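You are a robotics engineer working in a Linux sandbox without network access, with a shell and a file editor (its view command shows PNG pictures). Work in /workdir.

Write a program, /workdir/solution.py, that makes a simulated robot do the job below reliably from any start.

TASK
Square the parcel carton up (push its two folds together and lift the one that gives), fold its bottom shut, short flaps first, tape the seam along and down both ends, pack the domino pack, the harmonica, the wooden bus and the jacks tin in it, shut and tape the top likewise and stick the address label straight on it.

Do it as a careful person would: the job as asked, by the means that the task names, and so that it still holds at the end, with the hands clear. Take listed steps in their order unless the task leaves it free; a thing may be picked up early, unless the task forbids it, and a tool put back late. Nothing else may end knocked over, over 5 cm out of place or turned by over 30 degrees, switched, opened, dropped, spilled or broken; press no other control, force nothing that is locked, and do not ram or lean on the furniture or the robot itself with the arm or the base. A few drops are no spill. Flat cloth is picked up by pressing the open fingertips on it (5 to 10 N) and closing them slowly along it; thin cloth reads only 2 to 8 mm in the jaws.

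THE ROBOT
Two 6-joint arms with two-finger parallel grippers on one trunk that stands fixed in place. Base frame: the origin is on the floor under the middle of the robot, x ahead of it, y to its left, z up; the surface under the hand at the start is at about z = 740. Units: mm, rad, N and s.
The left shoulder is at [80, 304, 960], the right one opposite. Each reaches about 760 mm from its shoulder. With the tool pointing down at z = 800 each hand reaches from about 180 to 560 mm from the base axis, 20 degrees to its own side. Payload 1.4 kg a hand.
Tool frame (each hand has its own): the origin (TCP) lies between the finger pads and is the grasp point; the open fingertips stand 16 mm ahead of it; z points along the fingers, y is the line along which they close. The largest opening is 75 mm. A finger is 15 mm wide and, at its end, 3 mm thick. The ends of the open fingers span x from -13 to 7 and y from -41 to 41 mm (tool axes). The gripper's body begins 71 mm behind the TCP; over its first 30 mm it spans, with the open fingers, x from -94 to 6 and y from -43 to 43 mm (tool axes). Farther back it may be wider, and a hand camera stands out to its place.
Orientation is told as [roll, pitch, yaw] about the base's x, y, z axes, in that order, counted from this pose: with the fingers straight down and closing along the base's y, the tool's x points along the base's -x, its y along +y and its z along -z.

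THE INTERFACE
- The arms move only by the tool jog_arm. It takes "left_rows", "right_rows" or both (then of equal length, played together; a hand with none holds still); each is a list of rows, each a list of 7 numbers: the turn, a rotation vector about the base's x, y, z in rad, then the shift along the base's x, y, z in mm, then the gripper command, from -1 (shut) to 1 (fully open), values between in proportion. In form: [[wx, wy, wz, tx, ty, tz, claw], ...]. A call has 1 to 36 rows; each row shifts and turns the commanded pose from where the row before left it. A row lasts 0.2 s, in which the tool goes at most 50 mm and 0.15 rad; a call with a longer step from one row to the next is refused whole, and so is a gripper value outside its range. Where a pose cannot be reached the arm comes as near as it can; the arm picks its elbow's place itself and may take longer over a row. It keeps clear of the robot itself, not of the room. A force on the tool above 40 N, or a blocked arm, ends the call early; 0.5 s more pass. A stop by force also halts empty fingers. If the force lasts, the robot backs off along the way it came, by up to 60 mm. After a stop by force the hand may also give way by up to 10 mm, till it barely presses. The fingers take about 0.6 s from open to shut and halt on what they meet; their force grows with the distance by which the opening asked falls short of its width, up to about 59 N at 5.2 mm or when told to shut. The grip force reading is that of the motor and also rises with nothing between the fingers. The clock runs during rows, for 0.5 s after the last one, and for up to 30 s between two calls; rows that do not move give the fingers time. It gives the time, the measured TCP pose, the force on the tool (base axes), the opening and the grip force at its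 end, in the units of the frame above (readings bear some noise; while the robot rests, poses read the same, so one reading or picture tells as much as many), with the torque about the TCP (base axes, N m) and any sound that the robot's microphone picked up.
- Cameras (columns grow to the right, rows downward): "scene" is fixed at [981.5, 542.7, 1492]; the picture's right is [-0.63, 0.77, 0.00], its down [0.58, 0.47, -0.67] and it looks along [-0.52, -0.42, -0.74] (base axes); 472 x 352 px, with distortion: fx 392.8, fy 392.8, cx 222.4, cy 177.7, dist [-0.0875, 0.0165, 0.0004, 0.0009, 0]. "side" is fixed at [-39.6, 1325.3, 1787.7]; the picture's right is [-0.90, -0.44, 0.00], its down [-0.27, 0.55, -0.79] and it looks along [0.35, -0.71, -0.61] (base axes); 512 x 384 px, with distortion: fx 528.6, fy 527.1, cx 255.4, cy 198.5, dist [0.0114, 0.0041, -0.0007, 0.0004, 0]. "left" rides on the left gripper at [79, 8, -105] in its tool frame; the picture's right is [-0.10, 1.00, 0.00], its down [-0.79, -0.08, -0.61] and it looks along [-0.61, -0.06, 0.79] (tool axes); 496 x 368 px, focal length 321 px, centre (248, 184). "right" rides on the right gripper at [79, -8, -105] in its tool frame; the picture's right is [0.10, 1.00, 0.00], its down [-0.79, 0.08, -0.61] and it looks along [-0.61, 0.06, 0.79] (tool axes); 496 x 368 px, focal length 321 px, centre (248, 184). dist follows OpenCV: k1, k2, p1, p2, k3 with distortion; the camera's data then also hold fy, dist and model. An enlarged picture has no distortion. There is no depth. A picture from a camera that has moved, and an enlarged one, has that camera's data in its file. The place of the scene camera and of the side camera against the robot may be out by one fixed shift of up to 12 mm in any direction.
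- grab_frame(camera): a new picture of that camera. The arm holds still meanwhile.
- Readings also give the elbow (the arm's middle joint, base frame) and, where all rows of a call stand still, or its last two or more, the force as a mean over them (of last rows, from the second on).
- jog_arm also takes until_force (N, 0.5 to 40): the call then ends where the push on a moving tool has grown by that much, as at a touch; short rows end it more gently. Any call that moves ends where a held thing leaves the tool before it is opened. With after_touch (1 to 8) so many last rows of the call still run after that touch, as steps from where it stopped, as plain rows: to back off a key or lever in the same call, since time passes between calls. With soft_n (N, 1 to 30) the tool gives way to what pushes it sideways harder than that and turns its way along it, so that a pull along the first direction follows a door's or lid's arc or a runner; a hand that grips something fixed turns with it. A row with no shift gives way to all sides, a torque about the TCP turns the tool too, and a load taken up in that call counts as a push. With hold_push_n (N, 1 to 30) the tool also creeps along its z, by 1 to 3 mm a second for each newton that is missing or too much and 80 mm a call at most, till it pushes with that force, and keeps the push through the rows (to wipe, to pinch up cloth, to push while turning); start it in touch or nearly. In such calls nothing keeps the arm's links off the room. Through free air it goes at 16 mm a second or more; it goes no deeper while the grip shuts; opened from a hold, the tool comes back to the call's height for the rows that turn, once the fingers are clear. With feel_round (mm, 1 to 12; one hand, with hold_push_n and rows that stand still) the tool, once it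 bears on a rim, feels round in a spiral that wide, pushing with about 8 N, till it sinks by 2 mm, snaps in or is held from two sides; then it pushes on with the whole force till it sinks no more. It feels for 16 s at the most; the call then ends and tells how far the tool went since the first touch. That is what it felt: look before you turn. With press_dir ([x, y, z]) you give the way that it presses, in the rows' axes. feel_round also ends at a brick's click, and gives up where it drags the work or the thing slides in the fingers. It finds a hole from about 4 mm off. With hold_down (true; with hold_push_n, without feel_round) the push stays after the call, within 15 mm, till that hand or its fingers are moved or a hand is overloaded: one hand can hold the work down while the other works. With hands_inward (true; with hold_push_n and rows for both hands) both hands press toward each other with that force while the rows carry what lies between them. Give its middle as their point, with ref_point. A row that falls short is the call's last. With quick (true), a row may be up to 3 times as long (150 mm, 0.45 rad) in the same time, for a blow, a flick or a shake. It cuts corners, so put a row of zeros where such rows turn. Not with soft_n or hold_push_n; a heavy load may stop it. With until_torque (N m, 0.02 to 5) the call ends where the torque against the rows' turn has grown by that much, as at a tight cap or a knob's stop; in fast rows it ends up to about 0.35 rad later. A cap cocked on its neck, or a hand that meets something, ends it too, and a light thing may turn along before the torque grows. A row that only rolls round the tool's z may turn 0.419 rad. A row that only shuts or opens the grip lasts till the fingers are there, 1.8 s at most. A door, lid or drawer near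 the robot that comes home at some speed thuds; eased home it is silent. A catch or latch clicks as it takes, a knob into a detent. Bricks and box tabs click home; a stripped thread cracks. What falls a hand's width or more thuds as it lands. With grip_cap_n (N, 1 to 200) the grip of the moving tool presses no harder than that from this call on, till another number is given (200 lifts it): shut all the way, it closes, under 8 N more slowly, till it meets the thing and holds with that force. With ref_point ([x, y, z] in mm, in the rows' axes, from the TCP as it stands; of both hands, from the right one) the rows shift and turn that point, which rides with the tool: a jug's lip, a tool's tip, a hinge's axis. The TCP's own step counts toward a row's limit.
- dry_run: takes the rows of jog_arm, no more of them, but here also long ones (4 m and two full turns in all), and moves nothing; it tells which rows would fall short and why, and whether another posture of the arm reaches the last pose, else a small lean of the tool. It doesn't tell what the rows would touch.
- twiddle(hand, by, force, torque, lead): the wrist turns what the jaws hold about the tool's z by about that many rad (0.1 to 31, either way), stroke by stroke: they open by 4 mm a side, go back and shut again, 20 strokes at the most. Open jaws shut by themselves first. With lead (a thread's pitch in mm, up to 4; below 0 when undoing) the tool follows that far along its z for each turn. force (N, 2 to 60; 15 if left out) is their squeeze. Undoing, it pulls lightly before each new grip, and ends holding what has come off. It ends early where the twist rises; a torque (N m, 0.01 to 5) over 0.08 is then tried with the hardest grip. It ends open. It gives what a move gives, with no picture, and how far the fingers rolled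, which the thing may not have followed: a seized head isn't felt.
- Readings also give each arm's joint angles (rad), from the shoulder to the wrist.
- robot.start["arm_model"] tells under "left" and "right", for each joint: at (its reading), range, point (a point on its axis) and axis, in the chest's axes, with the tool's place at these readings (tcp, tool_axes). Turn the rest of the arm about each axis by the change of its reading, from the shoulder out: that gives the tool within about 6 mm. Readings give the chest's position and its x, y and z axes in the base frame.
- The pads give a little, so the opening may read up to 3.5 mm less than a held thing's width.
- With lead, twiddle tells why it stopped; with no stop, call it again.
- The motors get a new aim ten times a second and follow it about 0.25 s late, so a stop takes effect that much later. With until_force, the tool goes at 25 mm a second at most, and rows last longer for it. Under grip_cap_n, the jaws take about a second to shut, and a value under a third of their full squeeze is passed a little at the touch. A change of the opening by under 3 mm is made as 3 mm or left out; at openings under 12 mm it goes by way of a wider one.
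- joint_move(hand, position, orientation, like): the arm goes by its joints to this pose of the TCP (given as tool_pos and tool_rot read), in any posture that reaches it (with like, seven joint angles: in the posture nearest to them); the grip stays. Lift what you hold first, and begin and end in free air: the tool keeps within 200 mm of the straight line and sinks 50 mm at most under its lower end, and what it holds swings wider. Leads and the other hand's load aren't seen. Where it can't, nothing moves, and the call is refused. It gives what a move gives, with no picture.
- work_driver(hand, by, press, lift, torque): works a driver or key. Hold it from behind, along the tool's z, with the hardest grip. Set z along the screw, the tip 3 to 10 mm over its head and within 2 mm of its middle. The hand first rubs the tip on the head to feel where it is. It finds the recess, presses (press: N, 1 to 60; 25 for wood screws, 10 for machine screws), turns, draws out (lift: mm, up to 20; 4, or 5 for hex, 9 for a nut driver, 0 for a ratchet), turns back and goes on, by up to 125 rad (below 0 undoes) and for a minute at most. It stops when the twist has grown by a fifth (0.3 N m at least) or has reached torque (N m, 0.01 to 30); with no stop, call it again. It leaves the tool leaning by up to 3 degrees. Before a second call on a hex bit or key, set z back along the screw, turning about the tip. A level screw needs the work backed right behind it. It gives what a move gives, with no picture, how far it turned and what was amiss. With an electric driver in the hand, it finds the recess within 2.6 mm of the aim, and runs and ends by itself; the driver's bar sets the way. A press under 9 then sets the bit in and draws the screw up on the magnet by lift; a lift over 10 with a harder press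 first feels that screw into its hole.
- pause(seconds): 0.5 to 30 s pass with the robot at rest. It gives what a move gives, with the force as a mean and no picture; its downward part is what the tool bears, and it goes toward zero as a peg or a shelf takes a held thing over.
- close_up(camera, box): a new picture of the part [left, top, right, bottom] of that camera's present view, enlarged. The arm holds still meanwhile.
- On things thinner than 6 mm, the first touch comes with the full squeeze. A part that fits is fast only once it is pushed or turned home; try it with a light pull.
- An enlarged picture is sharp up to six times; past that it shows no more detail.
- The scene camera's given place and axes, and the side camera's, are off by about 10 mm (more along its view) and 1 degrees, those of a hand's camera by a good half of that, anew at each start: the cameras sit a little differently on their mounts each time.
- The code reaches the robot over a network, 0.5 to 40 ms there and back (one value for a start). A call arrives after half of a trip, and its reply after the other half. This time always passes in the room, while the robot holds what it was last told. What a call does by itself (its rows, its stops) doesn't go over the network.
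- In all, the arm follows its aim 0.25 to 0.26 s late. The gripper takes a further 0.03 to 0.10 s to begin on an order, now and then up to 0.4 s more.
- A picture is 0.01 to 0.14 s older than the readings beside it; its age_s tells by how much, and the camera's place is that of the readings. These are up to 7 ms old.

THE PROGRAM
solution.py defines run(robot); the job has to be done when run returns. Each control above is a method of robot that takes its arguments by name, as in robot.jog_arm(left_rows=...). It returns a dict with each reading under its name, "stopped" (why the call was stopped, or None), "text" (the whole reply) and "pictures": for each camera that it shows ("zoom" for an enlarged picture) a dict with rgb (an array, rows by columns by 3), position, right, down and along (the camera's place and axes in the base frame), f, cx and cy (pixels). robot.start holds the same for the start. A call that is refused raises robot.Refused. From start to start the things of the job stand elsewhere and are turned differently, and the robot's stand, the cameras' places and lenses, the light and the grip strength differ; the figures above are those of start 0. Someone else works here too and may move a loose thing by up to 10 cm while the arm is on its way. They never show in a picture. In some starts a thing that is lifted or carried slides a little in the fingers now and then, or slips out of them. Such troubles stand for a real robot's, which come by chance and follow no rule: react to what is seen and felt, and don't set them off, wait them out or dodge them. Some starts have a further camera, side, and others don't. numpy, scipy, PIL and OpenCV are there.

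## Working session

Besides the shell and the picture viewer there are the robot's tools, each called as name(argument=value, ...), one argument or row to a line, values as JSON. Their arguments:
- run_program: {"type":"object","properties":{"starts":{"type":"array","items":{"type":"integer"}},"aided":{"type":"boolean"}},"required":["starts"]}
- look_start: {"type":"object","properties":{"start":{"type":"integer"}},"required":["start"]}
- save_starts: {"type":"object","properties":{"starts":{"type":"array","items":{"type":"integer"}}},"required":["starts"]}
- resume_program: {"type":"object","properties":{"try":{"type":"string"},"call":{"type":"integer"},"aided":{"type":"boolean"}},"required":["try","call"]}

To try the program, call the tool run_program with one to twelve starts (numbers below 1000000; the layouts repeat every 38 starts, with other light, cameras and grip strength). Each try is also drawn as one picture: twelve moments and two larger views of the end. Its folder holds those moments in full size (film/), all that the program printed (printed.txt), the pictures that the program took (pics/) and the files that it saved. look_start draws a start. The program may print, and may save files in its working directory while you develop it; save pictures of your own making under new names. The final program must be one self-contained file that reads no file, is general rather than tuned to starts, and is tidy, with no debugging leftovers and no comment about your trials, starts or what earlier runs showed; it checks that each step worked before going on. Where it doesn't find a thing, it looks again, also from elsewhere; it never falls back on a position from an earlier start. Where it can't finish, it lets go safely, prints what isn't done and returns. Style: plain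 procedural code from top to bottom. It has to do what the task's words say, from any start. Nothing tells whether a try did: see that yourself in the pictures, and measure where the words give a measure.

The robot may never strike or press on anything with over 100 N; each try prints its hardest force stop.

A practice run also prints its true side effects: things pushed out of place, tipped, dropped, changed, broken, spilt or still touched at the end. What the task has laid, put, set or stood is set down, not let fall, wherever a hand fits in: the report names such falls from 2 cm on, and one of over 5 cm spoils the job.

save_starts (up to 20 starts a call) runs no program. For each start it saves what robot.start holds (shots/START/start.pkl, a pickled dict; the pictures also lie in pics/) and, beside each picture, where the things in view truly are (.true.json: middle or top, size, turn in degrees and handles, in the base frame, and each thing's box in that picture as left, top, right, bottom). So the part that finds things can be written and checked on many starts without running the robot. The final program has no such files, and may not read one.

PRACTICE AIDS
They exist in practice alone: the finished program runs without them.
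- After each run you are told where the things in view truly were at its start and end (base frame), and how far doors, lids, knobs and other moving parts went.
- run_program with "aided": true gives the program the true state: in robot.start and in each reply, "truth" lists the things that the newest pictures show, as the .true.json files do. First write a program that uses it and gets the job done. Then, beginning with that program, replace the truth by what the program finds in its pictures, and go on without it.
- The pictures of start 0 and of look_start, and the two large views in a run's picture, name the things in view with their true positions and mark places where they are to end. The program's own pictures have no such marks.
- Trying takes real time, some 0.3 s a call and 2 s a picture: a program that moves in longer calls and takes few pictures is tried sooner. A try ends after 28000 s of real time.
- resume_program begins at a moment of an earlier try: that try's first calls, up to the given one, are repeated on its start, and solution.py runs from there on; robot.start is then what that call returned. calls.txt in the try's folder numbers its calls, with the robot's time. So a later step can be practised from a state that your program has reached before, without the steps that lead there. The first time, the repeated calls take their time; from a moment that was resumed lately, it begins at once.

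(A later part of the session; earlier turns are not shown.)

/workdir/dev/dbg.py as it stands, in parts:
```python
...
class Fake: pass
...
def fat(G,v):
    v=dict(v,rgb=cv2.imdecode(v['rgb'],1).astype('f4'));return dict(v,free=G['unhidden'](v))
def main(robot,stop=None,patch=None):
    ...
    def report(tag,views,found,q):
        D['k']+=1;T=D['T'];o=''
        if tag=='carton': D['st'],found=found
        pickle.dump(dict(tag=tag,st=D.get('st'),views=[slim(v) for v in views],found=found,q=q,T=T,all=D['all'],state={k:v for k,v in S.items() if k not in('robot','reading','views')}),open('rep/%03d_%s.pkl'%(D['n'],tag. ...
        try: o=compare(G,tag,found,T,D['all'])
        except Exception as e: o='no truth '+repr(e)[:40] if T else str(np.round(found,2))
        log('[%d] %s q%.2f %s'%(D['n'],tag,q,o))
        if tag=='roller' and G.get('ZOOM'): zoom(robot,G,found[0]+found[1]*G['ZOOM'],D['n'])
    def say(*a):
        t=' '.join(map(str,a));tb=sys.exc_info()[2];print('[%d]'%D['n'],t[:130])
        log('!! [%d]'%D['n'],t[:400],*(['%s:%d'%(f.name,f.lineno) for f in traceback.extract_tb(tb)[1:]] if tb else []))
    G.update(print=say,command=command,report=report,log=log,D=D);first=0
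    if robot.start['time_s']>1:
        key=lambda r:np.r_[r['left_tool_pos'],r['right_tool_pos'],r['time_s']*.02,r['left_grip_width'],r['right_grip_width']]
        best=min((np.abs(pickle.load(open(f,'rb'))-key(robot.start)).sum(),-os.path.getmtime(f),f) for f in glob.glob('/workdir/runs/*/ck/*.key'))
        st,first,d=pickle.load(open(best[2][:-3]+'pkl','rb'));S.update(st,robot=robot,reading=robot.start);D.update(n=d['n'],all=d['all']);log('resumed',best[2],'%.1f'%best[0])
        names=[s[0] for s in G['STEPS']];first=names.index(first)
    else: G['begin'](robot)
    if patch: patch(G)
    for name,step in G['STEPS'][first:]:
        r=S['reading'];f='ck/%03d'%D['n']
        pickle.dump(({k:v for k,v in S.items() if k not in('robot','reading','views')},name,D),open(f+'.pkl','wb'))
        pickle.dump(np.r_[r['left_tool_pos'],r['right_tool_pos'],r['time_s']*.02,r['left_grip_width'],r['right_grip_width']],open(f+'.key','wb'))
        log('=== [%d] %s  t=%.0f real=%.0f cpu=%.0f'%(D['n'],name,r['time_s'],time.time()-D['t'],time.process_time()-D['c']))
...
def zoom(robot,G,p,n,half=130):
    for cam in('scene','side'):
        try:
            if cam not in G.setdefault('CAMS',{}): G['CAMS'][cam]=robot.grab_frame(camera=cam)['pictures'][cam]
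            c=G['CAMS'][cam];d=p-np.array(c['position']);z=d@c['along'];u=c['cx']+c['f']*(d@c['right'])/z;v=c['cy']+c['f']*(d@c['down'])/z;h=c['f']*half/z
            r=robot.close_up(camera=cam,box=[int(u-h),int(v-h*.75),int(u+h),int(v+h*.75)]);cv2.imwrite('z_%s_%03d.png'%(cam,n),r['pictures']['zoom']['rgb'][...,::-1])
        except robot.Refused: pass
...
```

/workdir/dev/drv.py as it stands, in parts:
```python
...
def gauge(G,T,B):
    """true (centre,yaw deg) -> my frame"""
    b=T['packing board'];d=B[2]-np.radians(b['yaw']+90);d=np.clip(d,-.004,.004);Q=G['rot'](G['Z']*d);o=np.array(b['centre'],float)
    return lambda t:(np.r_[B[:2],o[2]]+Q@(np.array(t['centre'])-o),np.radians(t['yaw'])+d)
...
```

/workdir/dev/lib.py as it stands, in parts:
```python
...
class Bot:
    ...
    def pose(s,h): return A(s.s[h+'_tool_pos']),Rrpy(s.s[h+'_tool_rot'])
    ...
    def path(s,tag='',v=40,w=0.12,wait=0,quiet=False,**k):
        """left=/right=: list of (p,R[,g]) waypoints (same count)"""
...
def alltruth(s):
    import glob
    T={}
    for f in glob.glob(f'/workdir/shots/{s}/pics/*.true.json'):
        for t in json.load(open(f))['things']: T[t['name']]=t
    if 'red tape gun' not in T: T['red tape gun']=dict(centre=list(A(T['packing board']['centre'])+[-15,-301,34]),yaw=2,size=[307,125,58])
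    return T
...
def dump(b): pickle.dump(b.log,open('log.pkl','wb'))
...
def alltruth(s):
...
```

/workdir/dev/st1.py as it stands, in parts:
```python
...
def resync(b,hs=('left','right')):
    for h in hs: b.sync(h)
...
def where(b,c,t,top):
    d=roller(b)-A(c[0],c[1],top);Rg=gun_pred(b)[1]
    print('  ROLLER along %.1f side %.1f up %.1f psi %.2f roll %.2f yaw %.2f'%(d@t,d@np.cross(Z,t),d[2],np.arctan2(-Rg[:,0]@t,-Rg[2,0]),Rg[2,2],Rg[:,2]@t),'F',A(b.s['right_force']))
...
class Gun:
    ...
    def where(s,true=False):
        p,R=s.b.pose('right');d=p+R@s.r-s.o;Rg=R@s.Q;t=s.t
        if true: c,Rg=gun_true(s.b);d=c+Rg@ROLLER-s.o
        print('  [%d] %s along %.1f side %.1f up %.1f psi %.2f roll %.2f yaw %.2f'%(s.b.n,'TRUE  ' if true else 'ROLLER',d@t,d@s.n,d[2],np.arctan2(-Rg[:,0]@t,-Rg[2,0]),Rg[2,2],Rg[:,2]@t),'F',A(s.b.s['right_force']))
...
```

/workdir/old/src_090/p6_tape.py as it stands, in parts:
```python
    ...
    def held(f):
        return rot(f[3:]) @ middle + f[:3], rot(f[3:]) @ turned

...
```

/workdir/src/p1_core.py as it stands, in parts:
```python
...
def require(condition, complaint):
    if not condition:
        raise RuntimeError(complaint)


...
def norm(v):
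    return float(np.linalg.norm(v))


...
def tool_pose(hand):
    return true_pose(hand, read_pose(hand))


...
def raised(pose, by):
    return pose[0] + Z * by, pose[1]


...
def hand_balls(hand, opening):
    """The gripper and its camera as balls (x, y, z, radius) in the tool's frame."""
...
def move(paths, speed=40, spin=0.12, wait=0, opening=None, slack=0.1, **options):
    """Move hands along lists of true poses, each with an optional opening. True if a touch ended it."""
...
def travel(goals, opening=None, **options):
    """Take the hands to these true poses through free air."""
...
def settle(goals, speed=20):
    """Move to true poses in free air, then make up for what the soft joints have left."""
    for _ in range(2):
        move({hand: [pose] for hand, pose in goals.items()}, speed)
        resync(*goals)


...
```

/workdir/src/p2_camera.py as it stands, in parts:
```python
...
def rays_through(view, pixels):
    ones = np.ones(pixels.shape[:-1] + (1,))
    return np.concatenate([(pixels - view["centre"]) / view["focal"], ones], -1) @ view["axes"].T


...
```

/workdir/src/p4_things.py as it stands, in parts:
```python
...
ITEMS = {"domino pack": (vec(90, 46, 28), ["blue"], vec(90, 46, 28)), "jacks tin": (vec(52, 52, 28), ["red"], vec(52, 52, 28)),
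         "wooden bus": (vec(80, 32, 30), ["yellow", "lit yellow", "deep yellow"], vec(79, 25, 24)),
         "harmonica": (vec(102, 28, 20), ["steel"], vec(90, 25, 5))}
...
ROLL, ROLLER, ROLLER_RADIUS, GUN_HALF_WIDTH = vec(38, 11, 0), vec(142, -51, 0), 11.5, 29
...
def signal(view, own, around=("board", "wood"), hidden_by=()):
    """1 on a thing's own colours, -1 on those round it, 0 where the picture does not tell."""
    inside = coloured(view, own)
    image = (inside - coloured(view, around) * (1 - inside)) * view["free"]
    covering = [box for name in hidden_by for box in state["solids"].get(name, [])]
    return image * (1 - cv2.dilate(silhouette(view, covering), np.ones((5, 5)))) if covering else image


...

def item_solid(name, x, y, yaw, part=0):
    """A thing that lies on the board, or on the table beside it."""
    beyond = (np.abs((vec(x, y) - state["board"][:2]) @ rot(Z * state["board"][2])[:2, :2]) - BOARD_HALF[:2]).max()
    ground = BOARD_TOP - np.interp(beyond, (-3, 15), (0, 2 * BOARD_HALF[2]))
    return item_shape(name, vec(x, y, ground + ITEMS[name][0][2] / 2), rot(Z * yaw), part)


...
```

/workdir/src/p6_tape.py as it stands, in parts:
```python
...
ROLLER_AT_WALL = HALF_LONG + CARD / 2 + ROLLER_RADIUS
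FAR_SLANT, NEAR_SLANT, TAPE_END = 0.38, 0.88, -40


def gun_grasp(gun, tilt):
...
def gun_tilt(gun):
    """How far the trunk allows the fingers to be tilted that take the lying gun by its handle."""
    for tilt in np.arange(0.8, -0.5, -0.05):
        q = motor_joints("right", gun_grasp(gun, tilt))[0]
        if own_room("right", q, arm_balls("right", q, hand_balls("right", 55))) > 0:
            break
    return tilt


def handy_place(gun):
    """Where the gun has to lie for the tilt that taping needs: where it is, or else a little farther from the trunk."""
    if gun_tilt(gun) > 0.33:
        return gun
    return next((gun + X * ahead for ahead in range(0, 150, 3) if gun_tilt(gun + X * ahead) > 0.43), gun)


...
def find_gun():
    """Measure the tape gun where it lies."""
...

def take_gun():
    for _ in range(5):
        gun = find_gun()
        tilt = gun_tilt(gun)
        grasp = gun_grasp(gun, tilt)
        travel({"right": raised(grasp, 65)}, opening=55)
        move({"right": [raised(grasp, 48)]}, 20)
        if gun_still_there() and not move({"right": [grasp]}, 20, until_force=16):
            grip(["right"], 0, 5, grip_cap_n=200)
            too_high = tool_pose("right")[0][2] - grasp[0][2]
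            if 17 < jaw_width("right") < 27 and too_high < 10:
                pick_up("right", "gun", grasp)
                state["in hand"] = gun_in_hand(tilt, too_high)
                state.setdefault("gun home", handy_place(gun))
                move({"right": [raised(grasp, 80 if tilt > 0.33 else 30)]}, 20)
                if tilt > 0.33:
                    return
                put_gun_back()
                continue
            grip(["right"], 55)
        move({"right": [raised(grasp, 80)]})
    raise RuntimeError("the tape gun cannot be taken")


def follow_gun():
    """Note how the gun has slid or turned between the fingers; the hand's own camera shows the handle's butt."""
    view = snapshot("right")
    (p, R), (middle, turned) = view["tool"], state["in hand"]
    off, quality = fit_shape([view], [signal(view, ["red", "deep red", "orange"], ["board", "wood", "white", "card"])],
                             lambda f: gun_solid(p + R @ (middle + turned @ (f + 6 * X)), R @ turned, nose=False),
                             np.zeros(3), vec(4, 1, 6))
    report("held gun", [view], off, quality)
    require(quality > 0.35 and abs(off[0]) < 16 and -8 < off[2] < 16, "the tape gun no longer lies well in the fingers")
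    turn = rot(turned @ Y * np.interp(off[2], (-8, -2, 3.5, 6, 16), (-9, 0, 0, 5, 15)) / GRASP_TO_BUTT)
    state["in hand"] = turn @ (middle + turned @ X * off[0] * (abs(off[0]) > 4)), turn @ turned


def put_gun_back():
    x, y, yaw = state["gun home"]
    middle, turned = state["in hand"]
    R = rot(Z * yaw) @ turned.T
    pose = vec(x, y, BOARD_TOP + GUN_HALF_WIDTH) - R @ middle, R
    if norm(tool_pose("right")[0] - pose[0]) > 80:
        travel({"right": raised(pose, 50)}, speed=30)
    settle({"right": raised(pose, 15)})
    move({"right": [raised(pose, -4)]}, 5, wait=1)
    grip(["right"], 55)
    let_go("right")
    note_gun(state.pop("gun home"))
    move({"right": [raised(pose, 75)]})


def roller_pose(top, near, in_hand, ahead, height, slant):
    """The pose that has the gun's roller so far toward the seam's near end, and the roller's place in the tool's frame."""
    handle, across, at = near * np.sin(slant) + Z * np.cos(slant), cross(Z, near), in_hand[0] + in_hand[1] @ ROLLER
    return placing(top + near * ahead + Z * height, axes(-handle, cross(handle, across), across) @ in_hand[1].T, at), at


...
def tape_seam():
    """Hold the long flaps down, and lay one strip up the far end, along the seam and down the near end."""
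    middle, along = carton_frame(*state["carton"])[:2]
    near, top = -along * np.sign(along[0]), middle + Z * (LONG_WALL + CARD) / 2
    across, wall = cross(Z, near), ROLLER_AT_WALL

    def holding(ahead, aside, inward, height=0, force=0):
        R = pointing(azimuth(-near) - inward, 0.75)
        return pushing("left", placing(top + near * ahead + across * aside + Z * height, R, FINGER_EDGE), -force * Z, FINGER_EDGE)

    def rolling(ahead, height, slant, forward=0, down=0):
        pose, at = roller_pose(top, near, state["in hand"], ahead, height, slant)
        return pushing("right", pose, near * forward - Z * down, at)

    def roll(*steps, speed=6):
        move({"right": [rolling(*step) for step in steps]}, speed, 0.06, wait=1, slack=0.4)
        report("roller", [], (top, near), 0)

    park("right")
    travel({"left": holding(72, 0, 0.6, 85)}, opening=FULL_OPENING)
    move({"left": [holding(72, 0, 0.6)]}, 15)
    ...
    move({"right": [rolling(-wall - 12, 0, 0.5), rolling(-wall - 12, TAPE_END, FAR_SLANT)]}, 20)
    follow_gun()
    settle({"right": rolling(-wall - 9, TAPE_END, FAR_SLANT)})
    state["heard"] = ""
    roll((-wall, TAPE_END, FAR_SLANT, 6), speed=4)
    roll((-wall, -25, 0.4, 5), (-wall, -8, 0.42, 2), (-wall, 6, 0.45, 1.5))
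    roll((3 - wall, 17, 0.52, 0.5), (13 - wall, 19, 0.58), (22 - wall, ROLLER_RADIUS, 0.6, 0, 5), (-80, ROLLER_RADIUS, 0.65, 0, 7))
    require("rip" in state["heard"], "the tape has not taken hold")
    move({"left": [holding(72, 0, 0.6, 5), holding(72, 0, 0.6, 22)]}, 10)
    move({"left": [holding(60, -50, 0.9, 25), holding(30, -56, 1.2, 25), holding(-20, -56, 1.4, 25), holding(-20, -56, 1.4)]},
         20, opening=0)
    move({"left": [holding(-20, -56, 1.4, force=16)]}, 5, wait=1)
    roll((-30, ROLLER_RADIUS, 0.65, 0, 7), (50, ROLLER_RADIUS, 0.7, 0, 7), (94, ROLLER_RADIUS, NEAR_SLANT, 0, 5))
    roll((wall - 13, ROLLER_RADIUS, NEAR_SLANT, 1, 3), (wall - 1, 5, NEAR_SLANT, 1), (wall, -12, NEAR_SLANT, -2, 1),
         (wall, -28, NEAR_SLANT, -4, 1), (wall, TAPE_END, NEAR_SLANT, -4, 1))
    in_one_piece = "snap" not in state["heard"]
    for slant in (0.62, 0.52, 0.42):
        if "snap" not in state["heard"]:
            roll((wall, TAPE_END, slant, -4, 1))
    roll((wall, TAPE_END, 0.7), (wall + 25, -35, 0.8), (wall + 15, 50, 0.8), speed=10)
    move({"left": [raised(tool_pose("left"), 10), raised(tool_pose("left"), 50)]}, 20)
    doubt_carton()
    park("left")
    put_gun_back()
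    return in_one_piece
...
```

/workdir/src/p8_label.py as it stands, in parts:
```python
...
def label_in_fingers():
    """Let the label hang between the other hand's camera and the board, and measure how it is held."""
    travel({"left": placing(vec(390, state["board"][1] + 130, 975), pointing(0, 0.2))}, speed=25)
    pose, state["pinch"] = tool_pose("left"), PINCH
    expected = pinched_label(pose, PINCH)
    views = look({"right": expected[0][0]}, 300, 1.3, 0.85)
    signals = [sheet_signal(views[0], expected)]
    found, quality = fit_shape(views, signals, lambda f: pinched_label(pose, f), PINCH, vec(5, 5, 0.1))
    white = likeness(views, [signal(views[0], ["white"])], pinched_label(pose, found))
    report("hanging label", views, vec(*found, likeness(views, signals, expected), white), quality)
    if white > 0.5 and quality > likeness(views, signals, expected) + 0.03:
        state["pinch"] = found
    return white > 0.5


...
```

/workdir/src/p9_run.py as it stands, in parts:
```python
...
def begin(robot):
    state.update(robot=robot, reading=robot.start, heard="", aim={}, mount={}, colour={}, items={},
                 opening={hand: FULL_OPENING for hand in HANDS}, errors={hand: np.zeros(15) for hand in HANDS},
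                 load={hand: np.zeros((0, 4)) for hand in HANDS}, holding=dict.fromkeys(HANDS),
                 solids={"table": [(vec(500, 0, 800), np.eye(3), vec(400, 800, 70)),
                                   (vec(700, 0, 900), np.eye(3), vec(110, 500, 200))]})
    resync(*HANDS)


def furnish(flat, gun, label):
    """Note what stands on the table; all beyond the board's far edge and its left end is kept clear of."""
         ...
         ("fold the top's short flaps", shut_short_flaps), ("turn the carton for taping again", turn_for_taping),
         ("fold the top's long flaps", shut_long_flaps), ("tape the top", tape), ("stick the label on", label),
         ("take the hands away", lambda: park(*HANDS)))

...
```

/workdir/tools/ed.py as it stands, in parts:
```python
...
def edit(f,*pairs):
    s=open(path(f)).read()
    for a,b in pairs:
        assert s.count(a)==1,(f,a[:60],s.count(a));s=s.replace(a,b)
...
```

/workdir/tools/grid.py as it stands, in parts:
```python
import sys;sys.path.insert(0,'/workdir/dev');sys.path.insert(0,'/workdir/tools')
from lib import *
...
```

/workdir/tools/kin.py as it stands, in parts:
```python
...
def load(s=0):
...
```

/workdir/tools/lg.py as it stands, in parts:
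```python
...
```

```bash
cd /workdir; python3 tools/lg.py 096 90 148-232 | grep -v "roller q" | cut -c1-170 | sed -n '1,200p' | grep -v "^  \[18[0-9]\]"; grep "gun q" runs/096_start90/log.txt | tail -4; cat runs/096_start90/printed.txt | tail; python3 - <<'E'
import sys;sys.path.insert(0,'/workdir/dev')
import lib
for s in range(38):
    T=lib.alltruth(s);g=T['red tape gun'];print(s,[round(x) for x in g['centre'][:2]],round(g['yaw']),end=' | ')
E
```

```text
##### 90
[148] carton q0.82 on flaps [408.4 -52.1] 20.5 sh 90.0 fl [90. 90. 64. 53.] | err [4.  0.8 0.2] -0.8 wz -1.00 TRUE sh 87.4 fl [92, 92, 52, 52]
=== [148] tape the bottom  t=413 real=438 cpu=34
  [149] r r [ 344. -384. 1045.] F[-2.  1. -2.] w75.0
  [150] l l [ 346.  -56. 1013.] F[-1.  1. -1.] w75.0
  [151] l l [ 342.  -79. 1009.] F[-2.  3. -1.] w75.0
  [152] l l [351. -87. 933.] F[-2.  0.  7.] w75.0
  [153] l l [346. -79. 917.] F[ 1. -2. 18.] w74.8
  [154] r r [ 297. -263.  942.] F[ 1. -2. -0.] w75.0
[155] gun q0.82 [ 328.6 -252.7    0. ]
  [156] r r [ 282. -270.  823.] F[ 1. -1.  0.] w54.9
  [157] r r [ 284. -271.  806.] F[-0.  1.  0.] w54.9
[158] gun q0.77 at [ 327.4 -253.7] 1.0 err [ 3.2 -0.4] 0.1 tilt 0
  [159] r r [ 279. -270.  759.] F[-4.  1.  3.] w54.9
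  [160] r r [ 280. -272.  758.] F[ 0. -0.  0.] w21.8
  [161] r r [ 277. -272.  786.] F[-0. -0. -5.] w21.8
  [162] r r [ 306. -272.  772.] F[-2. -0. -3.] w21.8
  [163] r r [ 314. -273.  773.] F[ 1. -1. -3.] w21.8
  [164] r r [ 313. -271.  757.] F[-3. -2. 11.] w21.8
  [165] r r [ 317. -271.  755.] F[-1. -0.  2.] w54.9
  [166] r r [ 321. -270.  834.] F[ 1. -1. -2.] w54.9
  [167] r r [ 339. -259.  942.] F[-1. -1. -1.] w74.8
[168] gun q0.79 [ 367.9 -250.4    0. ]
  [169] r r [ 328. -267.  825.] F[ 0.  0. -0.] w54.9
  [170] r r [ 329. -268.  810.] F[ 0. -0.  1.] w54.9
[171] gun q0.72 at [ 369.3 -250.9] -0.2 err [ 5.  -0.5] -0.1 tilt 0
  [172] r r [ 329. -268.  762.] F[-1.  0.  2.] w54.9
  [173] r r [ 329. -269.  762.] F[-0.  0.  0.] w21.8
  [174] r r [ 317. -270.  835.] F[ 1.  0. -6.] w21.8
  [175] r r [ 419. -241. 1045.] F[-2. -0. -6.] w21.8
  [176] r r [ 464.  -19. 1109.] F[ 0. -0. -4.] w21.8
[177] held gun q0.89 [1.3 2.7 2.3] err centre [5.2 2.5 0.9] handle [6.6 2.3 1.3] tilt -0.0
  [178] r r [ 497.   -1. 1060.] F[ 3. -1. -3.] w21.8
[179] held gun q0.89 [0.4 2.8 2.3] err centre [3.9 4.6 0.8] handle [5.6 3.8 1.5] tilt 0.5
  [190] r r [ 175. -122. 1018.] F[-3. -2. -2.] w21.8
  [191] r r [ 211. -108. 1044.] F[-7. -1. -6.] w21.8  heard: rip, snap
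  [192] r r [ 170. -122. 1115.] F[-1. -0. -5.] w21.8
  [193] l l [409.   7. 964.] F[-0.  0. -1.] w0.0
  [194] l l [ 343.  391. 1050.] F[-0.  0. -1.] w0.0
  [195] r r [ 304. -237.  896.] F[-2.  1. -4.] w21.8
  [196] r r [ 313. -268.  815.] F[ 1. -0. -3.] w21.8
  [197] r r [ 313. -268.  790.] F[ 2. -0. -2.] w21.8 stopped in row 3 (right hand): the force on the tool passed its limit at 51 N (the readings are from after the stop) 
!! [197] Could not tape the bottom: stopped in row 3 (right hand): the force on the tool passed its limit at 51 N (the readings are from after the stop) (hand on the robo
  [198] l l [ 343.  391. 1050.] F[ 1. -1. -0.] w30.0
  [199] l l [ 330.  386. 1158.] F[ 0. -0.  0.] w30.0
  [200] r r [ 313. -268.  790.] F[ 3.  1. -0.] w21.8
  [201] r r [ 288. -269.  891.] F[ 0. -1. -5.] w21.8
  [202] l l [ 338.  390. 1049.] F[-1. -1. -1.] w30.0
  [203] r r [ 326. -269.  811.] F[ 0.  0. -3.] w21.8
  [204] r r [ 328. -268.  778.] F[-1.  1. -2.] w21.8
  [205] r r [ 328. -268.  775.] F[-1.  1. -3.] w21.8
  [206] r r [ 337. -268.  762.] F[-1.  1.  3.] w21.8
  [207] r r [ 343. -266.  765.] F[-0.  0.  0.] w54.9
  [208] r r [ 346. -266.  844.] F[ 2.  0. -2.] w54.9
  [209] r r [ 360. -382. 1052.] F[-2.  0. -1.] w54.9
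  [210] lr l [ 335.  103. 1145.] F[ 2. -1.  1.] w74.8 r [ 303. -252. 1113.] F[-0.  0.  2.] w75.0
[212] carton q0.81 on flaps [407.2 -47.5] 21.1 sh 86.1 fl [91. 91. 81. 88.] | err [4.3 1.  0.2] 0.1 wz -1.00 TRUE sh 87.4 fl [92, 92, 90, 90]
  [213] r r [ 344. -382. 1045.] F[2. 0. 1.] w75.0
  [214] l l [ 344.  -75. 1007.] F[-1.  2.  0.] w74.8
  [215] l l [345. -75. 923.] F[-1. -1.  1.] w74.8
  [216] l l [342. -73. 915.] F[-1. -0. 23.] w74.8
  [217] r r [ 338. -259.  941.] F[ 1. -2.  1.] w75.0
[218] gun q0.82 [ 377.1 -248.6   -0. ]
  [219] r r [ 346. -262.  830.] F[ 1. -1.  1.] w54.9
  [220] r r [ 339. -265.  827.] F[ 2.  0. -1.] w54.9
  [221] r r [ 341. -265.  812.] F[0. 0. 2.] w54.9
[222] gun q0.66 at [ 380.1 -249.8] -0.4 err [7.8 0.6] 0.7 tilt 0
  [223] r r [ 340. -266.  764.] F[-1.  1.  2.] w54.9
  [224] r r [ 341. -267.  764.] F[-0.  0.  0.] w21.8
  [225] r r [ 327. -269.  833.] F[ 0.  0. -6.] w21.8
  [226] r r [ 412. -135. 1143.] F[-1. -0. -6.] w21.8
  [227] r r [ 411.  -24. 1205.] F[-1. -0. -5.] w21.8
  [228] r r [ 459.  -17. 1110.] F[-0.  0. -4.] w21.8
[229] held gun q0.95 [-3.6  3.8  6.8] err centre [ 7.1  1.1 -0.6] handle [7.8 2.3 0.2] tilt 0.1
  [230] r r [ 499.    2. 1056.] F[-6. -2. -7.] w21.8
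[231] held gun q0.94 [-5.7  4.2  2.7] err centre [ 3.8  6.7 -1.2] handle [ 6.6  2.3 -0.9] tilt 2.7
  [232] r r [ 499.    1. 1050.] F[-4. -1. -6.] w21.8
[434] gun q0.79 [ 387.  -247.8   -0. ]
[438] gun q0.65 at [ 390.  -249.1] -0.7 err [ 7.8 -0.6] 0.3 tilt 0
[445] held gun q0.95 [-4.3  3.1  6.1] err centre [ 6.3  2.  -1.4] handle [ 7.1  2.2 -0.8] tilt -0.1
[447] held gun q0.95 [-2.2  3.4  2.7] err centre [1.8 5.8 2. ] handle [4.1 2.1 2.4] tilt 2.9
[197] Could not tape the bottom: stopped in row 3 (right hand): the force on the tool passed its limit at 51 N (the readings are from af
[301] Could not pack the wooden bus: stopped in row 8 (right hand): the held thing left the tool; the commanded pose is now the measured
[304] The wooden bus has slipped from the fingers.
[518] The label lies 2 degrees off the seam's line.
0 [505, -228] 3 | 1 [395, -223] 2 | 2 [405, -371] 2 | 3 [491, -307] 2 | 4 [440, -271] 2 | 5 [473, -264] 2 | 6 [496, -273] 2 | 7 [494, -207] 3 | 8 [443, -369] 2 | 9 [484, -385] 2 | 10 [452, -217] 2 | 11 [440, -382] 2 | 12 [393, -221] 0 | 13 [490, -271] 2 | 14 [336, -256] 2 | 15 [493, -222] 2 | 16 [489, -371] 2 | 17 [494, -334] 2 | 18 [390, -371] 2 | 19 [441, -412] 2 | 20 [390, -262] 1 | 21 [396, -217] 2 | 22 [445, -311] 2 | 23 [440, -421] 2 | 24 [440, -371] 2 | 25 [437, -314] 2 | 26 [440, -321] 2 | 27 [481, -408] 2 | 28 [490, -321] 2 | 29 [384, -374] 2 | 30 [440, -271] 2 | 31 [389, -221] 2 | 32 [442, -204] 1 | 33 [526, -278] 2 | 34 [500, -372] 2 | 35 [388, -381] 2 | 36 [403, -374] 2 | 37 [382, -309] 1 | 
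```

```bash
cd /workdir; python3 tools/ov.py 3 0.66 096_79:245 096_79:247 096_79:251 096_79:254;cp v/a.png v/b.png; RAW=1 python3 tools/ov.py 3 0.66 096_79:245 096_79:251 096_79:254; python3 -c "
import cv2,numpy as np
a=cv2.imread('/workdir/v/b.png');b=cv2.imread('/workdir/v/a.png');cv2.imwrite('/workdir/v/a.png',np.vstack([a[:a.shape[0]//2],b]))"
```

```text
(no output)
```

View /workdir/v/a.png

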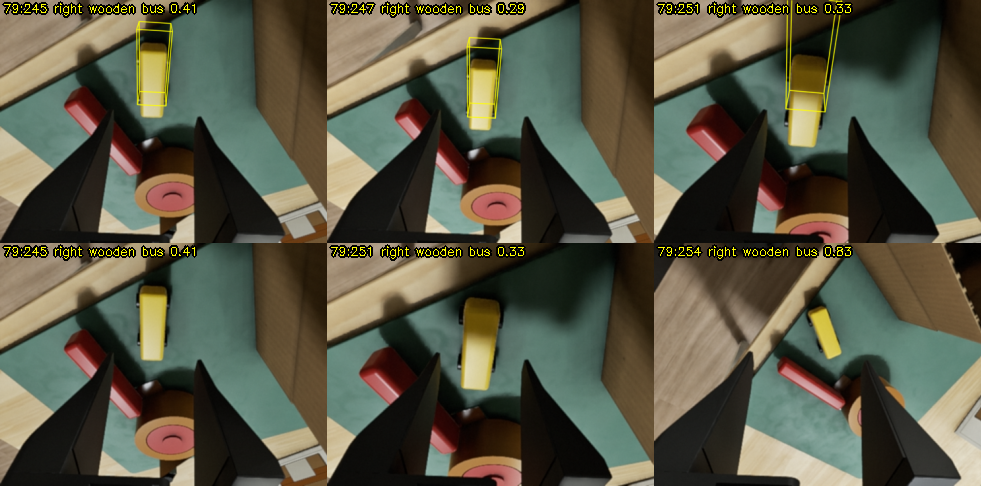

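```bash
cd /workdir; cat > /tmp/it.py <<'E'
import sys,glob,pickle,re,os;sys.path.insert(0,'/workdir/dev')
from dbg import *
from multiprocessing import Pool
G=load()
def variant(mode):
    def see_item(name, views, near=None):
        size, colours, seen = G['ITEMS'][name];vec=G['vec'];S=G['state']
        signals=[]
        for v in views:
            a=G['signal'](v, colours, hidden_by=("gun", "feeder", "label", "carton"))
            if mode:
                b=G['signal'](v, colours+(['wood'] if mode==2 and name=='wooden bus' else []),['board'], hidden_by=("gun", "feeder", "label", "carton"))
                inside=cv2.erode(sil(v,G['board_solid'](*S['board'])),np.ones((9,9)))
                a=np.where(inside>0,b,a)
            signals.append(a)
        guess = G['search_map'](views, signals, G['BOARD_TOP'] + size[2], seen[:2] / 2, near)
        figures, quality = G['fit_shape'](views, signals, lambda f: G['item_solid'](name, *f, 2), guess, vec(5, 5, 0.12))
        solid = G['item_solid'](name, *figures, 2)
        wider = [(middle, R, half + vec(14, 14, 0)) for middle, R, half in solid]
        rim, rim_area = (G['covered'](views, images, wider) - G['covered'](views, images, solid) for images in (signals, [view["free"] for view in views]))
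        return figures, quality * (rim < -0.14 * rim_area)
    return see_item
def sil(v,solid):
    m,R,h=solid[0];cells=[(m+R@np.array([(i+.5)/3-1,(j+.5)/7-1,0])*1*0+R@(h*np.array([(i+.5)/3-1,(j+.5)/7-1,0])),R,h/[6,14,1]) for i in range(6) for j in range(14)]
    return G['silhouette'](v,cells)
def one(f):
    R=pickle.load(open(f,'rb'));G['state'].update(R['state']);t=R['tag'];S=G['state']
    if t not in R['T']: return None
    views=[fat(G,v) for v in R['views']]
    g=gauge(G,R['all'],S['board']);c,y=g(R['T'][t]);near=S['items'][t] if t in S['items'] and len(views)==1 else None;o=[]
    for mode in(0,1,2):
        fg,q=variant(mode)(t,views,near);o.append((round(q,2),round(float(np.linalg.norm(fg[:2]-c[:2])),1)))
    return f[14:],t,o
fs=[f for f in sorted(glob.glob('/workdir/runs/09[3-6]*/rep/*.pkl')) if re.search(sys.argv[1],f)]
res=[r for r in Pool(2).map(one,fs) if r];pickle.dump(res,open('/tmp/it.pkl','wb'))
for t in sorted({r[1] for r in res}):
    A=np.array([r[2] for r in res if r[1]==t]);print(t,len(A))
    for m in range(3): print('  mode',m,'q',np.percentile(A[:,m,0],[0,5,25,50]).round(2),'err',np.percentile(A[:,m,1],[50,75,95,100]).round(1),'bad accepted',((A[:,m,0]>.4)&(A[:,m,1]>8)).sum(),'low',(A[:,m,0]<.4).sum())
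E
OMP_NUM_THREADS=1 timeout 560 python3 /tmp/it.py "wooden_bus"; sed -n 1,176p src/p2_camera.py | grep -n "def \|^[A-Z]" 
```

```text
wooden bus 177
  mode 0 q [0.3 0.3 0.5 0.8] err [ 3.1  4.6 35.  43.6] bad accepted 11 low 36
  mode 1 q [0.5 0.5 0.6 0.8] err [2.5 3.4 5.8 7.4] bad accepted 0 low 0
  mode 2 q [0.5 0.7 0.8 0.8] err [2.5 3.4 5.8 7.4] bad accepted 0 low 0
5:def place_camera(view, errors):
12:def project(view, points):
18:def sample(image, pixels, outside=0):
24:def rays_through(view, pixels):
29:def unhidden(view):
42:def make_view(hand, picture):
54:def snapshot(hand):
58:def vantage(hand, target, distance, toward, steep, others=()):
82:def look(targets, distance, toward=1.2, steep=0.95):
93:def ground_grid(x_range, y_range, z, cell):
98:def evidence(views, images, points):
108:def first_hits(view, pixels, boxes):
118:def edge_marks(solid, spacing):
130:def mark_points(boxes, numbers, places):
135:def outline(view, solid, others, marks):
153:def find_edges(view, signal, pixels, normals, reach):
173:def warmth(view):
```

```bash
cd /workdir; sed -i 's/for mode in(0,1,2):/for mode in(0,1,1):/' /tmp/it.py; sed -i 's/for m in range(3)/for m in range(2)/; s/for mode in(0,1,1):/for mode in(0,1):/' /tmp/it.py; OMP_NUM_THREADS=1 timeout 560 python3 /tmp/it.py "harmonica|domino|jacks"; cat src/p2_camera.py | sed -n 1,106p; grep -n "def board_solid" -A4 src/*.py
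```

```text
domino pack 86
  mode 0 q [0.6 0.7 0.7 0.7] err [2.7 3.7 5.4 6.3] bad accepted 0 low 0
  mode 1 q [0.6 0.7 0.7 0.7] err [2.7 3.7 5.4 6.3] bad accepted 0 low 0
harmonica 128
  mode 0 q [0.  0.3 0.8 0.8] err [  3.3   4.8 166.1 312.9] bad accepted 0 low 14
  mode 1 q [0.  0.3 0.8 0.9] err [  3.6   4.9 166.1 312.9] bad accepted 0 low 14
jacks tin 102
  mode 0 q [-0.   0.5  0.8  0.8] err [  3.1   4.2   6.3 191. ] bad accepted 0 low 4
  mode 1 q [-0.   0.5  0.8  0.8] err [  3.1   4.2   6.3 191. ] bad accepted 0 low 4


# ---------------------------------------------------------------- pictures

def place_camera(view, errors):
    """The view with its camera's true place and axes; errors[9:] is the shift and turn of its mount."""
    p, R = corrected(view["hand"], view["joints"], view["torques"], errors)
    offset, turned = view["mount"]
    return dict(view, tool=(p, R), eye=p + R @ (offset + errors[9:12]), axes=R @ rot(errors[12:15]) @ turned)


def project(view, points):
    """Pixel places and depths of points."""
    seen = (points - view["eye"]) @ view["axes"]
    return view["centre"] + view["focal"] * seen[..., :2] / np.maximum(seen[..., 2:], 1), seen[..., 2]


def sample(image, pixels, outside=0):
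    flat = pixels.astype(np.float32).reshape(-1, pixels.shape[-2], 2)
    values = cv2.remap(image, flat, None, cv2.INTER_LINEAR, borderValue=(outside,) * 3)
    return values.reshape(pixels.shape[:-1] + image.shape[2:])


def rays_through(view, pixels):
    ones = np.ones(pixels.shape[:-1] + (1,))
    return np.concatenate([(pixels - view["centre"]) / view["focal"], ones], -1) @ view["axes"].T


def unhidden(view):
    """1 where the picture shows the room, 0 where the robot is in the way."""
    p, R = view["tool"]
    own = view["own"][view["own"][:, 2] > -100]
    balls = np.vstack([np.column_stack([p + own[:, :3] @ R.T, own[:, 3] + 3]), view["other"] + vec(0, 0, 0, 14)])
    height, width = view["rgb"].shape[:2]
    rays = rays_through(view, np.dstack(np.meshgrid(np.arange(1.5, width, 4), np.arange(1.5, height, 4))))
    rays /= np.linalg.norm(rays, axis=2, keepdims=True)
    offsets = balls[:, :3] - view["eye"]
    free = (rays @ offsets.T < np.sqrt(np.abs((offsets ** 2).sum(1) - balls[:, 3] ** 2))).all(2)
    return cv2.resize(cv2.morphologyEx(free.astype(np.float32), cv2.MORPH_OPEN, np.ones((5, 5))), (width, height))


def make_view(hand, picture):
    p, R = read_pose(hand)
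    q, other = joints_for(hand, p, R)[0], OTHER[hand]
    turned = axes(picture["right"], picture["down"], picture["along"])
    view = dict(hand=hand, joints=q, torques=weight_torques(hand, q), rgb=picture["rgb"].astype(np.float32),
                focal=picture["f"], centre=vec(picture["cx"], picture["cy"]) - 0.5,
                mount=(R.T @ (picture["position"] - p), R.T @ turned), own=hand_balls(hand, jaw_width(hand)),
                other=arm_balls(other, present_joints(other), hand_balls(other, jaw_width(other))))
    view = place_camera(view, state["errors"][hand])
    return dict(view, free=unhidden(view))


def snapshot(hand):
    return make_view(hand, command("grab_frame", camera=hand)["pictures"][hand])


def vantage(hand, target, distance, toward, steep, others=()):
    """Joint angles from which the hand's camera sees the target, about so far off and in about that direction."""
    offset, turned = state["mount"][hand]
    sight = unit(turned @ vec(0, -0.2, 1))
    across = unit(Y - sight * sight[1])
    in_tool, here, options = axes(sight, across, cross(sight, across)), present_joints(hand), []
    for aside in np.arange(-1.6, 1.61, 0.4):
        for slope in np.clip(steep + vec(-0.4, -0.2, 0, 0.2), 0.3, 1.5):
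            facing = rot(Z * (toward + aside)) @ rot(Y * slope)
            for roll in np.arange(-2, 2.1, 0.5):
                R = facing @ rot(X * roll) @ in_tool.T
                for scale in (0.8, 1, 1.2):
                    q, margin = motor_joints(hand, (target - facing[:, 0] * distance * scale - R @ offset, R))
                    cost = (aside * np.cos(slope)) ** 2 + 2 * (slope - steep) ** 2 + 3 * (scale - 1) ** 2
                    if margin > 0.12:
                        options.append((cost + 0.02 * norm(q - here) ** 2, *q))
    boxes, tool = obstacles(), tool_balls(hand)
    for option in sorted(options):
        q = vec(*option[1:])
        if clearance(hand, q, tool, boxes) > 25 and all(balls_gap(arm_balls(hand, q, tool), other) > 70 for other in others):
            return q
    raise RuntimeError(f"the {hand} camera cannot be aimed at {target.round()}")


def look(targets, distance, toward=1.2, steep=0.95):
    """Views of the hands' targets; each hand looks inward by `toward` from straight ahead."""
    goals, taken = {}, [arm_balls(hand, present_joints(hand), tool_balls(hand)) for hand in HANDS if hand not in targets]
    for hand, target in targets.items():
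        state["opening"][hand] = state["opening"][hand] if state["holding"][hand] else FULL_OPENING
        goals[hand] = vantage(hand, target, distance, -SIDE[hand] * toward, steep, taken)
        taken.append(arm_balls(hand, goals[hand], tool_balls(hand)))
    travel_joints(goals)
    return [snapshot(hand) for hand in targets]


def ground_grid(x_range, y_range, z, cell):
    xs, ys = np.meshgrid(np.arange(*x_range, cell), np.arange(*y_range, cell), indexing="ij")
    return np.stack([xs, ys, np.full(xs.shape, z)], -1).astype(float)


def evidence(views, images, points):
    """Sum over the views of their images at the points, and how many views see each point."""
    total, count = 0, 0
    for view, image in zip(views, images):
        pixels, depth = project(view, points)
        seen = sample(view["free"], pixels) * (depth > 30)
        total, count = total + seen * sample(image, pixels), count + seen
    return total, count

src/p3_calib.py:19:def board_solid(x, y, yaw):
src/p3_calib.py-20-    return [(vec(x, y, BOARD_TOP - BOARD_HALF[2]), rot(Z * yaw), BOARD_HALF)]
src/p3_calib.py-21-
src/p3_calib.py-22-
src/p3_calib.py-23-def flat_solid(x, y, yaw):
```

```bash
cd /workdir; cat tools/ed.py; cat > /tmp/e.py <<'E'
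import sys;sys.path.insert(0,'/workdir/tools')
from ed import *
edit('src/p4_things.py',
('''def see_item(name, views, near=None):
    size, colours, seen = ITEMS[name]
    signals = [signal(view, colours, hidden_by=("gun", "feeder", "label", "carton")) for view in views]
''','''def item_signal(name, view):
    """The signal of a thing; what looks like the table's wood in front of the board is glare on the bus."""
    colours, hiding, (height, width) = ITEMS[name][1], ("gun", "feeder", "label", "carton"), view["free"].shape
    rays = rays_through(view, np.dstack(np.meshgrid(np.arange(width), np.arange(height))))
    spots = view["eye"] + rays * (view["eye"][2] - BOARD_TOP) / np.maximum(-rays[..., 2:], 1e-3)
    return np.where((beyond_board(spots) < -6) & (name == "wooden bus"),
                    signal(view, colours + ["wood"], ["board"], hiding), signal(view, colours, hidden_by=hiding))


def see_item(name, views, near=None):
    size, _, seen = ITEMS[name]
    signals = [item_signal(name, view) for view in views]
'''),
('''def item_solid(name, x, y, yaw, part=0):
    """A thing that lies on the board, or on the table beside it."""
    beyond = (np.abs((vec(x, y) - state["board"][:2]) @ rot(Z * state["board"][2])[:2, :2]) - BOARD_HALF[:2]).max()
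    ground = BOARD_TOP - np.interp(beyond, (-3, 15), (0, 2 * BOARD_HALF[2]))
''','''def beyond_board(spots):
    return (np.abs((spots[..., :2] - state["board"][:2]) @ rot(Z * state["board"][2])[:2, :2]) - BOARD_HALF[:2]).max(-1)


def item_solid(name, x, y, yaw, part=0):
    """A thing that lies on the board, or on the table beside it."""
    ground = BOARD_TOP - np.interp(beyond_board(vec(x, y)), (-3, 15), (0, 2 * BOARD_HALF[2]))
'''))
edit('src/p6_tape.py',
('''FAR_SLANT, NEAR_SLANT, TAPE_END = 0.38, 0.88, -40
''','''FAR_SLANT, NEAR_SLANT, TAPE_END = 0.38, 0.88, -40
LEAST_TILT = 0.33                       # of the fingers against the gun, for taping
'''),
('''hand_balls("right", 55))) > 0:''','''hand_balls("right", 55))) > 6:'''),
('''    if gun_tilt(gun) > 0.33:
        return gun
    return next((gun + X * ahead for ahead in range(0, 150, 3) if gun_tilt(gun + X * ahead) > 0.43), gun)
''','''    if gun_tilt(gun) > LEAST_TILT:
        return gun
    return next((gun + X * ahead for ahead in range(0, 150, 3) if gun_tilt(gun + X * ahead) > LEAST_TILT + 0.1), gun)
'''),
('''def take_gun():
    for _ in range(5):
        gun = find_gun()
        tilt = gun_tilt(gun)
''','''def take_gun(back=0):
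    """Take the gun so that it can also be laid down so far back toward the trunk; returns the fingers' tilt."""
    for _ in range(4):
        gun = find_gun()
        tilt = gun_tilt(gun - X * back)
'''),
('''                state.setdefault("gun home", handy_place(gun))
                move({"right": [raised(grasp, 80 if tilt > 0.33 else 30)]}, 20)
                if tilt > 0.33:
                    return
                put_gun_back()
                continue
''','''                state.setdefault("gun home", gun)
                move({"right": [raised(grasp, 80 if tilt > LEAST_TILT else 30)]}, 20)
                return tilt
'''),
('''    require(quality > 0.35 and abs(off[0]) < 16 and -8 < off[2] < 16,''','''    require(quality > 0.35 and off[0] < 16 and -8 < off[2] < 16,'''),
('''off[0] * (abs(off[0]) > 4))''','''off[0] * (off[0] > 4))'''),
('''    if norm(tool_pose("right")[0] - pose[0]) > 80:
        travel({"right": raised(pose, 50)}, speed=30)
    settle({"right": raised(pose, 15)})
    move({"right": [raised(pose, -4)]}, 5, wait=1)
''','''    if norm(tool_pose("right")[0] - pose[0]) > 90:
        travel({"right": (pose[0] + vec(15, 0, 55), R)}, speed=30)
        move({"right": [(pose[0] + vec(5, 0, 50), R)]}, 20)
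        resync("right")
    settle({"right": raised(pose, 15)}, 12)
    move({"right": [(pose[0] - vec(4, 0, 4), R)]}, 5, wait=1)
'''),
('''def roller_pose(''','''def shift_gun(ahead):
    """Lay the held gun down so much farther from the trunk than it lay."""
    state["gun home"] = state["gun home"] + X * ahead
    state["gun shift"] += ahead
    put_gun_back()


def fetch_gun():
    if take_gun() < LEAST_TILT:
        shift_gun((handy_place(state["gun home"]) - state["gun home"])[0])
        require(take_gun() > LEAST_TILT, "the tape gun lies too near the trunk")


def restore_gun():
    if state["gun shift"] > 20:
        take_gun(state["gun shift"])
        shift_gun(-state["gun shift"])


def roller_pose('''),
('''    """Hold the long flaps down, and lay one strip up the far end, along the seam and down the near end."""''',
'''    """Hold the long flaps down, and lay one strip up the far end, along the seam and down the near end; True if it held."""'''),
('''        report("roller", [], (top, near), 0)
''','''        report("roller", [], (top, near), 0)
        p, R = tool_pose("right")
        return (p + R @ (state["in hand"][0] + state["in hand"][1] @ ROLLER) - top)[2]
'''),
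('''    take_gun()
    travel({"right": rolling(-wall - 12, 35, 0.6)}''','''    fetch_gun()
    travel({"right": rolling(-wall - 12, 35, 0.6)}'''),
('''    move({"left": [holding(72, 0, 0.6, 5), holding(72, 0, 0.6, 22)]}, 10)
    move({"left": [holding(60, -50, 0.9, 25), holding(30, -56, 1.2, 25), holding(-20, -56, 1.4, 25), holding(-20, -56, 1.4)]},
         20, opening=0)
    move({"left": [holding(-20, -56, 1.4, force=16)]}, 5, wait=1)
    roll((-30, ROLLER_RADIUS, 0.65, 0, 7), (50, ROLLER_RADIUS, 0.7, 0, 7), (94, ROLLER_RADIUS, NEAR_SLANT, 0, 5))
    roll((wall - 13, ROLLER_RADIUS, NEAR_SLANT, 1, 3), (wall - 1, 5, NEAR_SLANT, 1), (wall, -12, NEAR_SLANT, -2, 1),
         (wall, -28, NEAR_SLANT, -4, 1), (wall, TAPE_END, NEAR_SLANT, -4, 1))
    in_one_piece = "snap" not in state["heard"]
''','''    move({"left": [holding(72, 0, 0.6, 4), holding(78, -5, 0.6, 13), holding(86, -22, 0.65, 20)]}, 10)
    move({"left": [holding(70, -56, 0.9, 22), holding(30, -62, 1.2, 20), holding(-20, -58, 1.4, 16), holding(-20, -58, 1.4)]},
         20, opening=0)
    move({"left": [holding(-20, -58, 1.4, force=16)]}, 5, wait=1)
    height = roll((-30, ROLLER_RADIUS, 0.65, 0, 7), (50, ROLLER_RADIUS, 0.7, 0, 7), (94, ROLLER_RADIUS, NEAR_SLANT, 0, 5))
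    top = top + Z * np.clip(height - 10, 0, 6)
    for beyond in (0, 7):       # the soft wrist lets the roller lag, so it is led well past the edge before it sinks
        if roll((wall - 13 + beyond, ROLLER_RADIUS + beyond, NEAR_SLANT, 1.5, 3), (wall + 2 + beyond, 7, NEAR_SLANT, 2),
                (wall + 1 + beyond, -12, NEAR_SLANT, 0.5, 1)) < 2:
            break
    height = roll((wall, -26, NEAR_SLANT, -3, 1), (wall, TAPE_END, NEAR_SLANT, -4, 1))
    in_one_piece = height < TAPE_END / 2 and "snap" not in state["heard"]
'''))
edit('src/p8_label.py',('''vec(390, state["board"][1] + 130, 975)''','''vec(390, max(state["board"][1] + 130, 70), 975)'''))
edit('src/p9_run.py',('''colour={}, items={},''','''colour={}, items={},'''),
('''    resync(*HANDS)


def furnish''','''    state["gun shift"] = 0
    resync(*HANDS)


def furnish'''),
('''("tape the top", tape), ("stick the label on", label),
         ("take the hands away"''','''("tape the top", tape), ("stick the label on", label),
         ("put the tape gun back in its place", restore_gun), ("take the hands away"'''))
E
python3 /tmp/e.py; sed -i 's/S.update(st,robot=robot,reading=robot.start);/S.update({"gun shift":0});S.update(st,robot=robot,reading=robot.start);/' dev/dbg.py; cd dev; OMP_NUM_THREADS=1 timeout 560 python3 feas.py 2>&1 | cut -c1-330
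```

```text
"""helpers for editing src parts from a script"""
def path(f): return f if '/' in f else '/workdir/src/'+f
def edit(f,*pairs):
    s=open(path(f)).read()
    for a,b in pairs:
        assert s.count(a)==1,(f,a[:60],s.count(a));s=s.replace(a,b)
    open(path(f),'w').write(s)
def between(f,a,b=None):
    s=open(path(f)).read();i=s.index(a);return s[i:s.index(b,i)] if b else s[i:]
0 [518.  73.] | n for taping: ik 0r3 | the label on: tries -127
1 [412.  78.] | s long flaps: room 2r:gun:travel_joints849.0 | the label on: tries -108
2 [420. -70.]
3 [506.  -6.]
4 [455.  30.] | s long flaps: room -1r:gun:travel_joints849.0
5 [488.  37.] | s long flaps: room 1r:gun:travel_joints849.0 | the label on: tries -127
6 [511.  28.]
7 [507.  94.] | n for taping: ik -0r3 | the label on: tries -108
8 [458. -68.]
9 [499. -84.]
10 [467.  84.] | n for taping: ik 2r3 | s long flaps: room -1r:gun:travel_joints849.0 | the label on: tries -108
11 [455. -81.] | ar the board: ik 2l3
12 [419.  79.] | the label on: tries -108
13 [505.  30.] | s long flaps: room 2r:gun:travel_joints849.0
14 [351.  45.]
15 [508.  79.] | s long flaps: room 3r:gun:travel_joints849.0 | the label on: tries -108
16 [505. -70.] | e wooden bus: ik 2r3
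17 [509. -33.]
18 [405. -70.]
19 [ 456. -111.]
20 [410.  39.] | the label on: tries -127
21 [410.  84.] | n for taping: ik 2r3 | s long flaps: room 2r:gun:travel_joints849.0 | the label on: tries -108
22 [460. -10.]
23 [ 455. -120.]
24 [455. -70.]
25 [452. -13.]
26 [456. -20.]
27 [ 496. -107.]
28 [505. -20.]
29 [401. -73.]
30 [455.  30.] | s long flaps: room -1r:gun:travel_joints849.0
31 [405.  80.] | ise the fold: trunk -3l | s long flaps: room 3r:gun:travel_joints849.0 | the label on: tries -108
32 [463.  96.] | s long flaps: room -1r:gun:travel_joints848.0 | the label on: tries -108
33 [541.  23.]
34 [516. -71.]
35 [403. -80.] | he harmonica: room 2l:feede:grip774.0 | s long flaps: tries -244
36 [418. -73.] | ar the board: ik 3l3
37 [406.  -9.]
```

```bash
cd /workdir; python3 - <<'E'
import sys;sys.path.insert(0,'/workdir/tools')
from ed import *
edit('/workdir/dev/dbg.py',("""        if tag=='roller' and G.get('ZOOM')""","""        if tag=='seam' and G.get('ENDS'): zoom(robot,G,G['carton_frame'](*S['carton'])[0]+G['Z']*20,D['n'],170)
        if tag=='roller' and G.get('ZOOM')"""))
E
cat > solution.py <<'E'
import sys;sys.path.insert(0,'/workdir/dev')
import dbg
def run(robot): dbg.main(robot,patch=lambda G:G.update(ENDS=1))
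E
cat tools/zs.py; cat tools/lg.py
```

```text
"""python tools/zs.py RUN_startS cam cols width calls..."""
import sys;sys.path.insert(0,'/workdir/tools');import cv2;from mont import mont
d,cam,cols,w=sys.argv[1:5];ims=[cv2.imread(f'/workdir/runs/{d}/z_{cam}_{int(n):03d}.png') for n in sys.argv[5:]]
mont([cv2.resize(i,(int(w),int(w)*3//4),interpolation=cv2.INTER_AREA) for i in ims],'/workdir/v/a.png',int(cols),1,sys.argv[5:])
"""python tools/lg.py RUN [starts,] [v|from-to]: logs"""
import sys,glob,re
run=sys.argv[1];st=sys.argv[2].split(',') if len(sys.argv)>2 and sys.argv[2]!='all' else None;v=sys.argv[3] if len(sys.argv)>3 else None
for f in sorted(glob.glob(f'/workdir/runs/{run}_*/log.txt'),key=lambda f:int(re.search(r'start(\d+)',f)[1])):
    s=re.search(r'start(\d+)',f)[1]
    if st and s not in st: continue
    print('#####',s);n=0
    for l in open(f):
        m=re.search(r'\[(\d+)\]',l[:12]);n=int(m[1]) if m else n
        if v and '-' in v:
            a,b=map(int,v.split('-'))
            if a<=n<=b: print(l.rstrip())
        elif v=='v' or (v and v!='v' and re.search(v,l)) or (not v and not l.startswith('  [')): print(l.rstrip())
```

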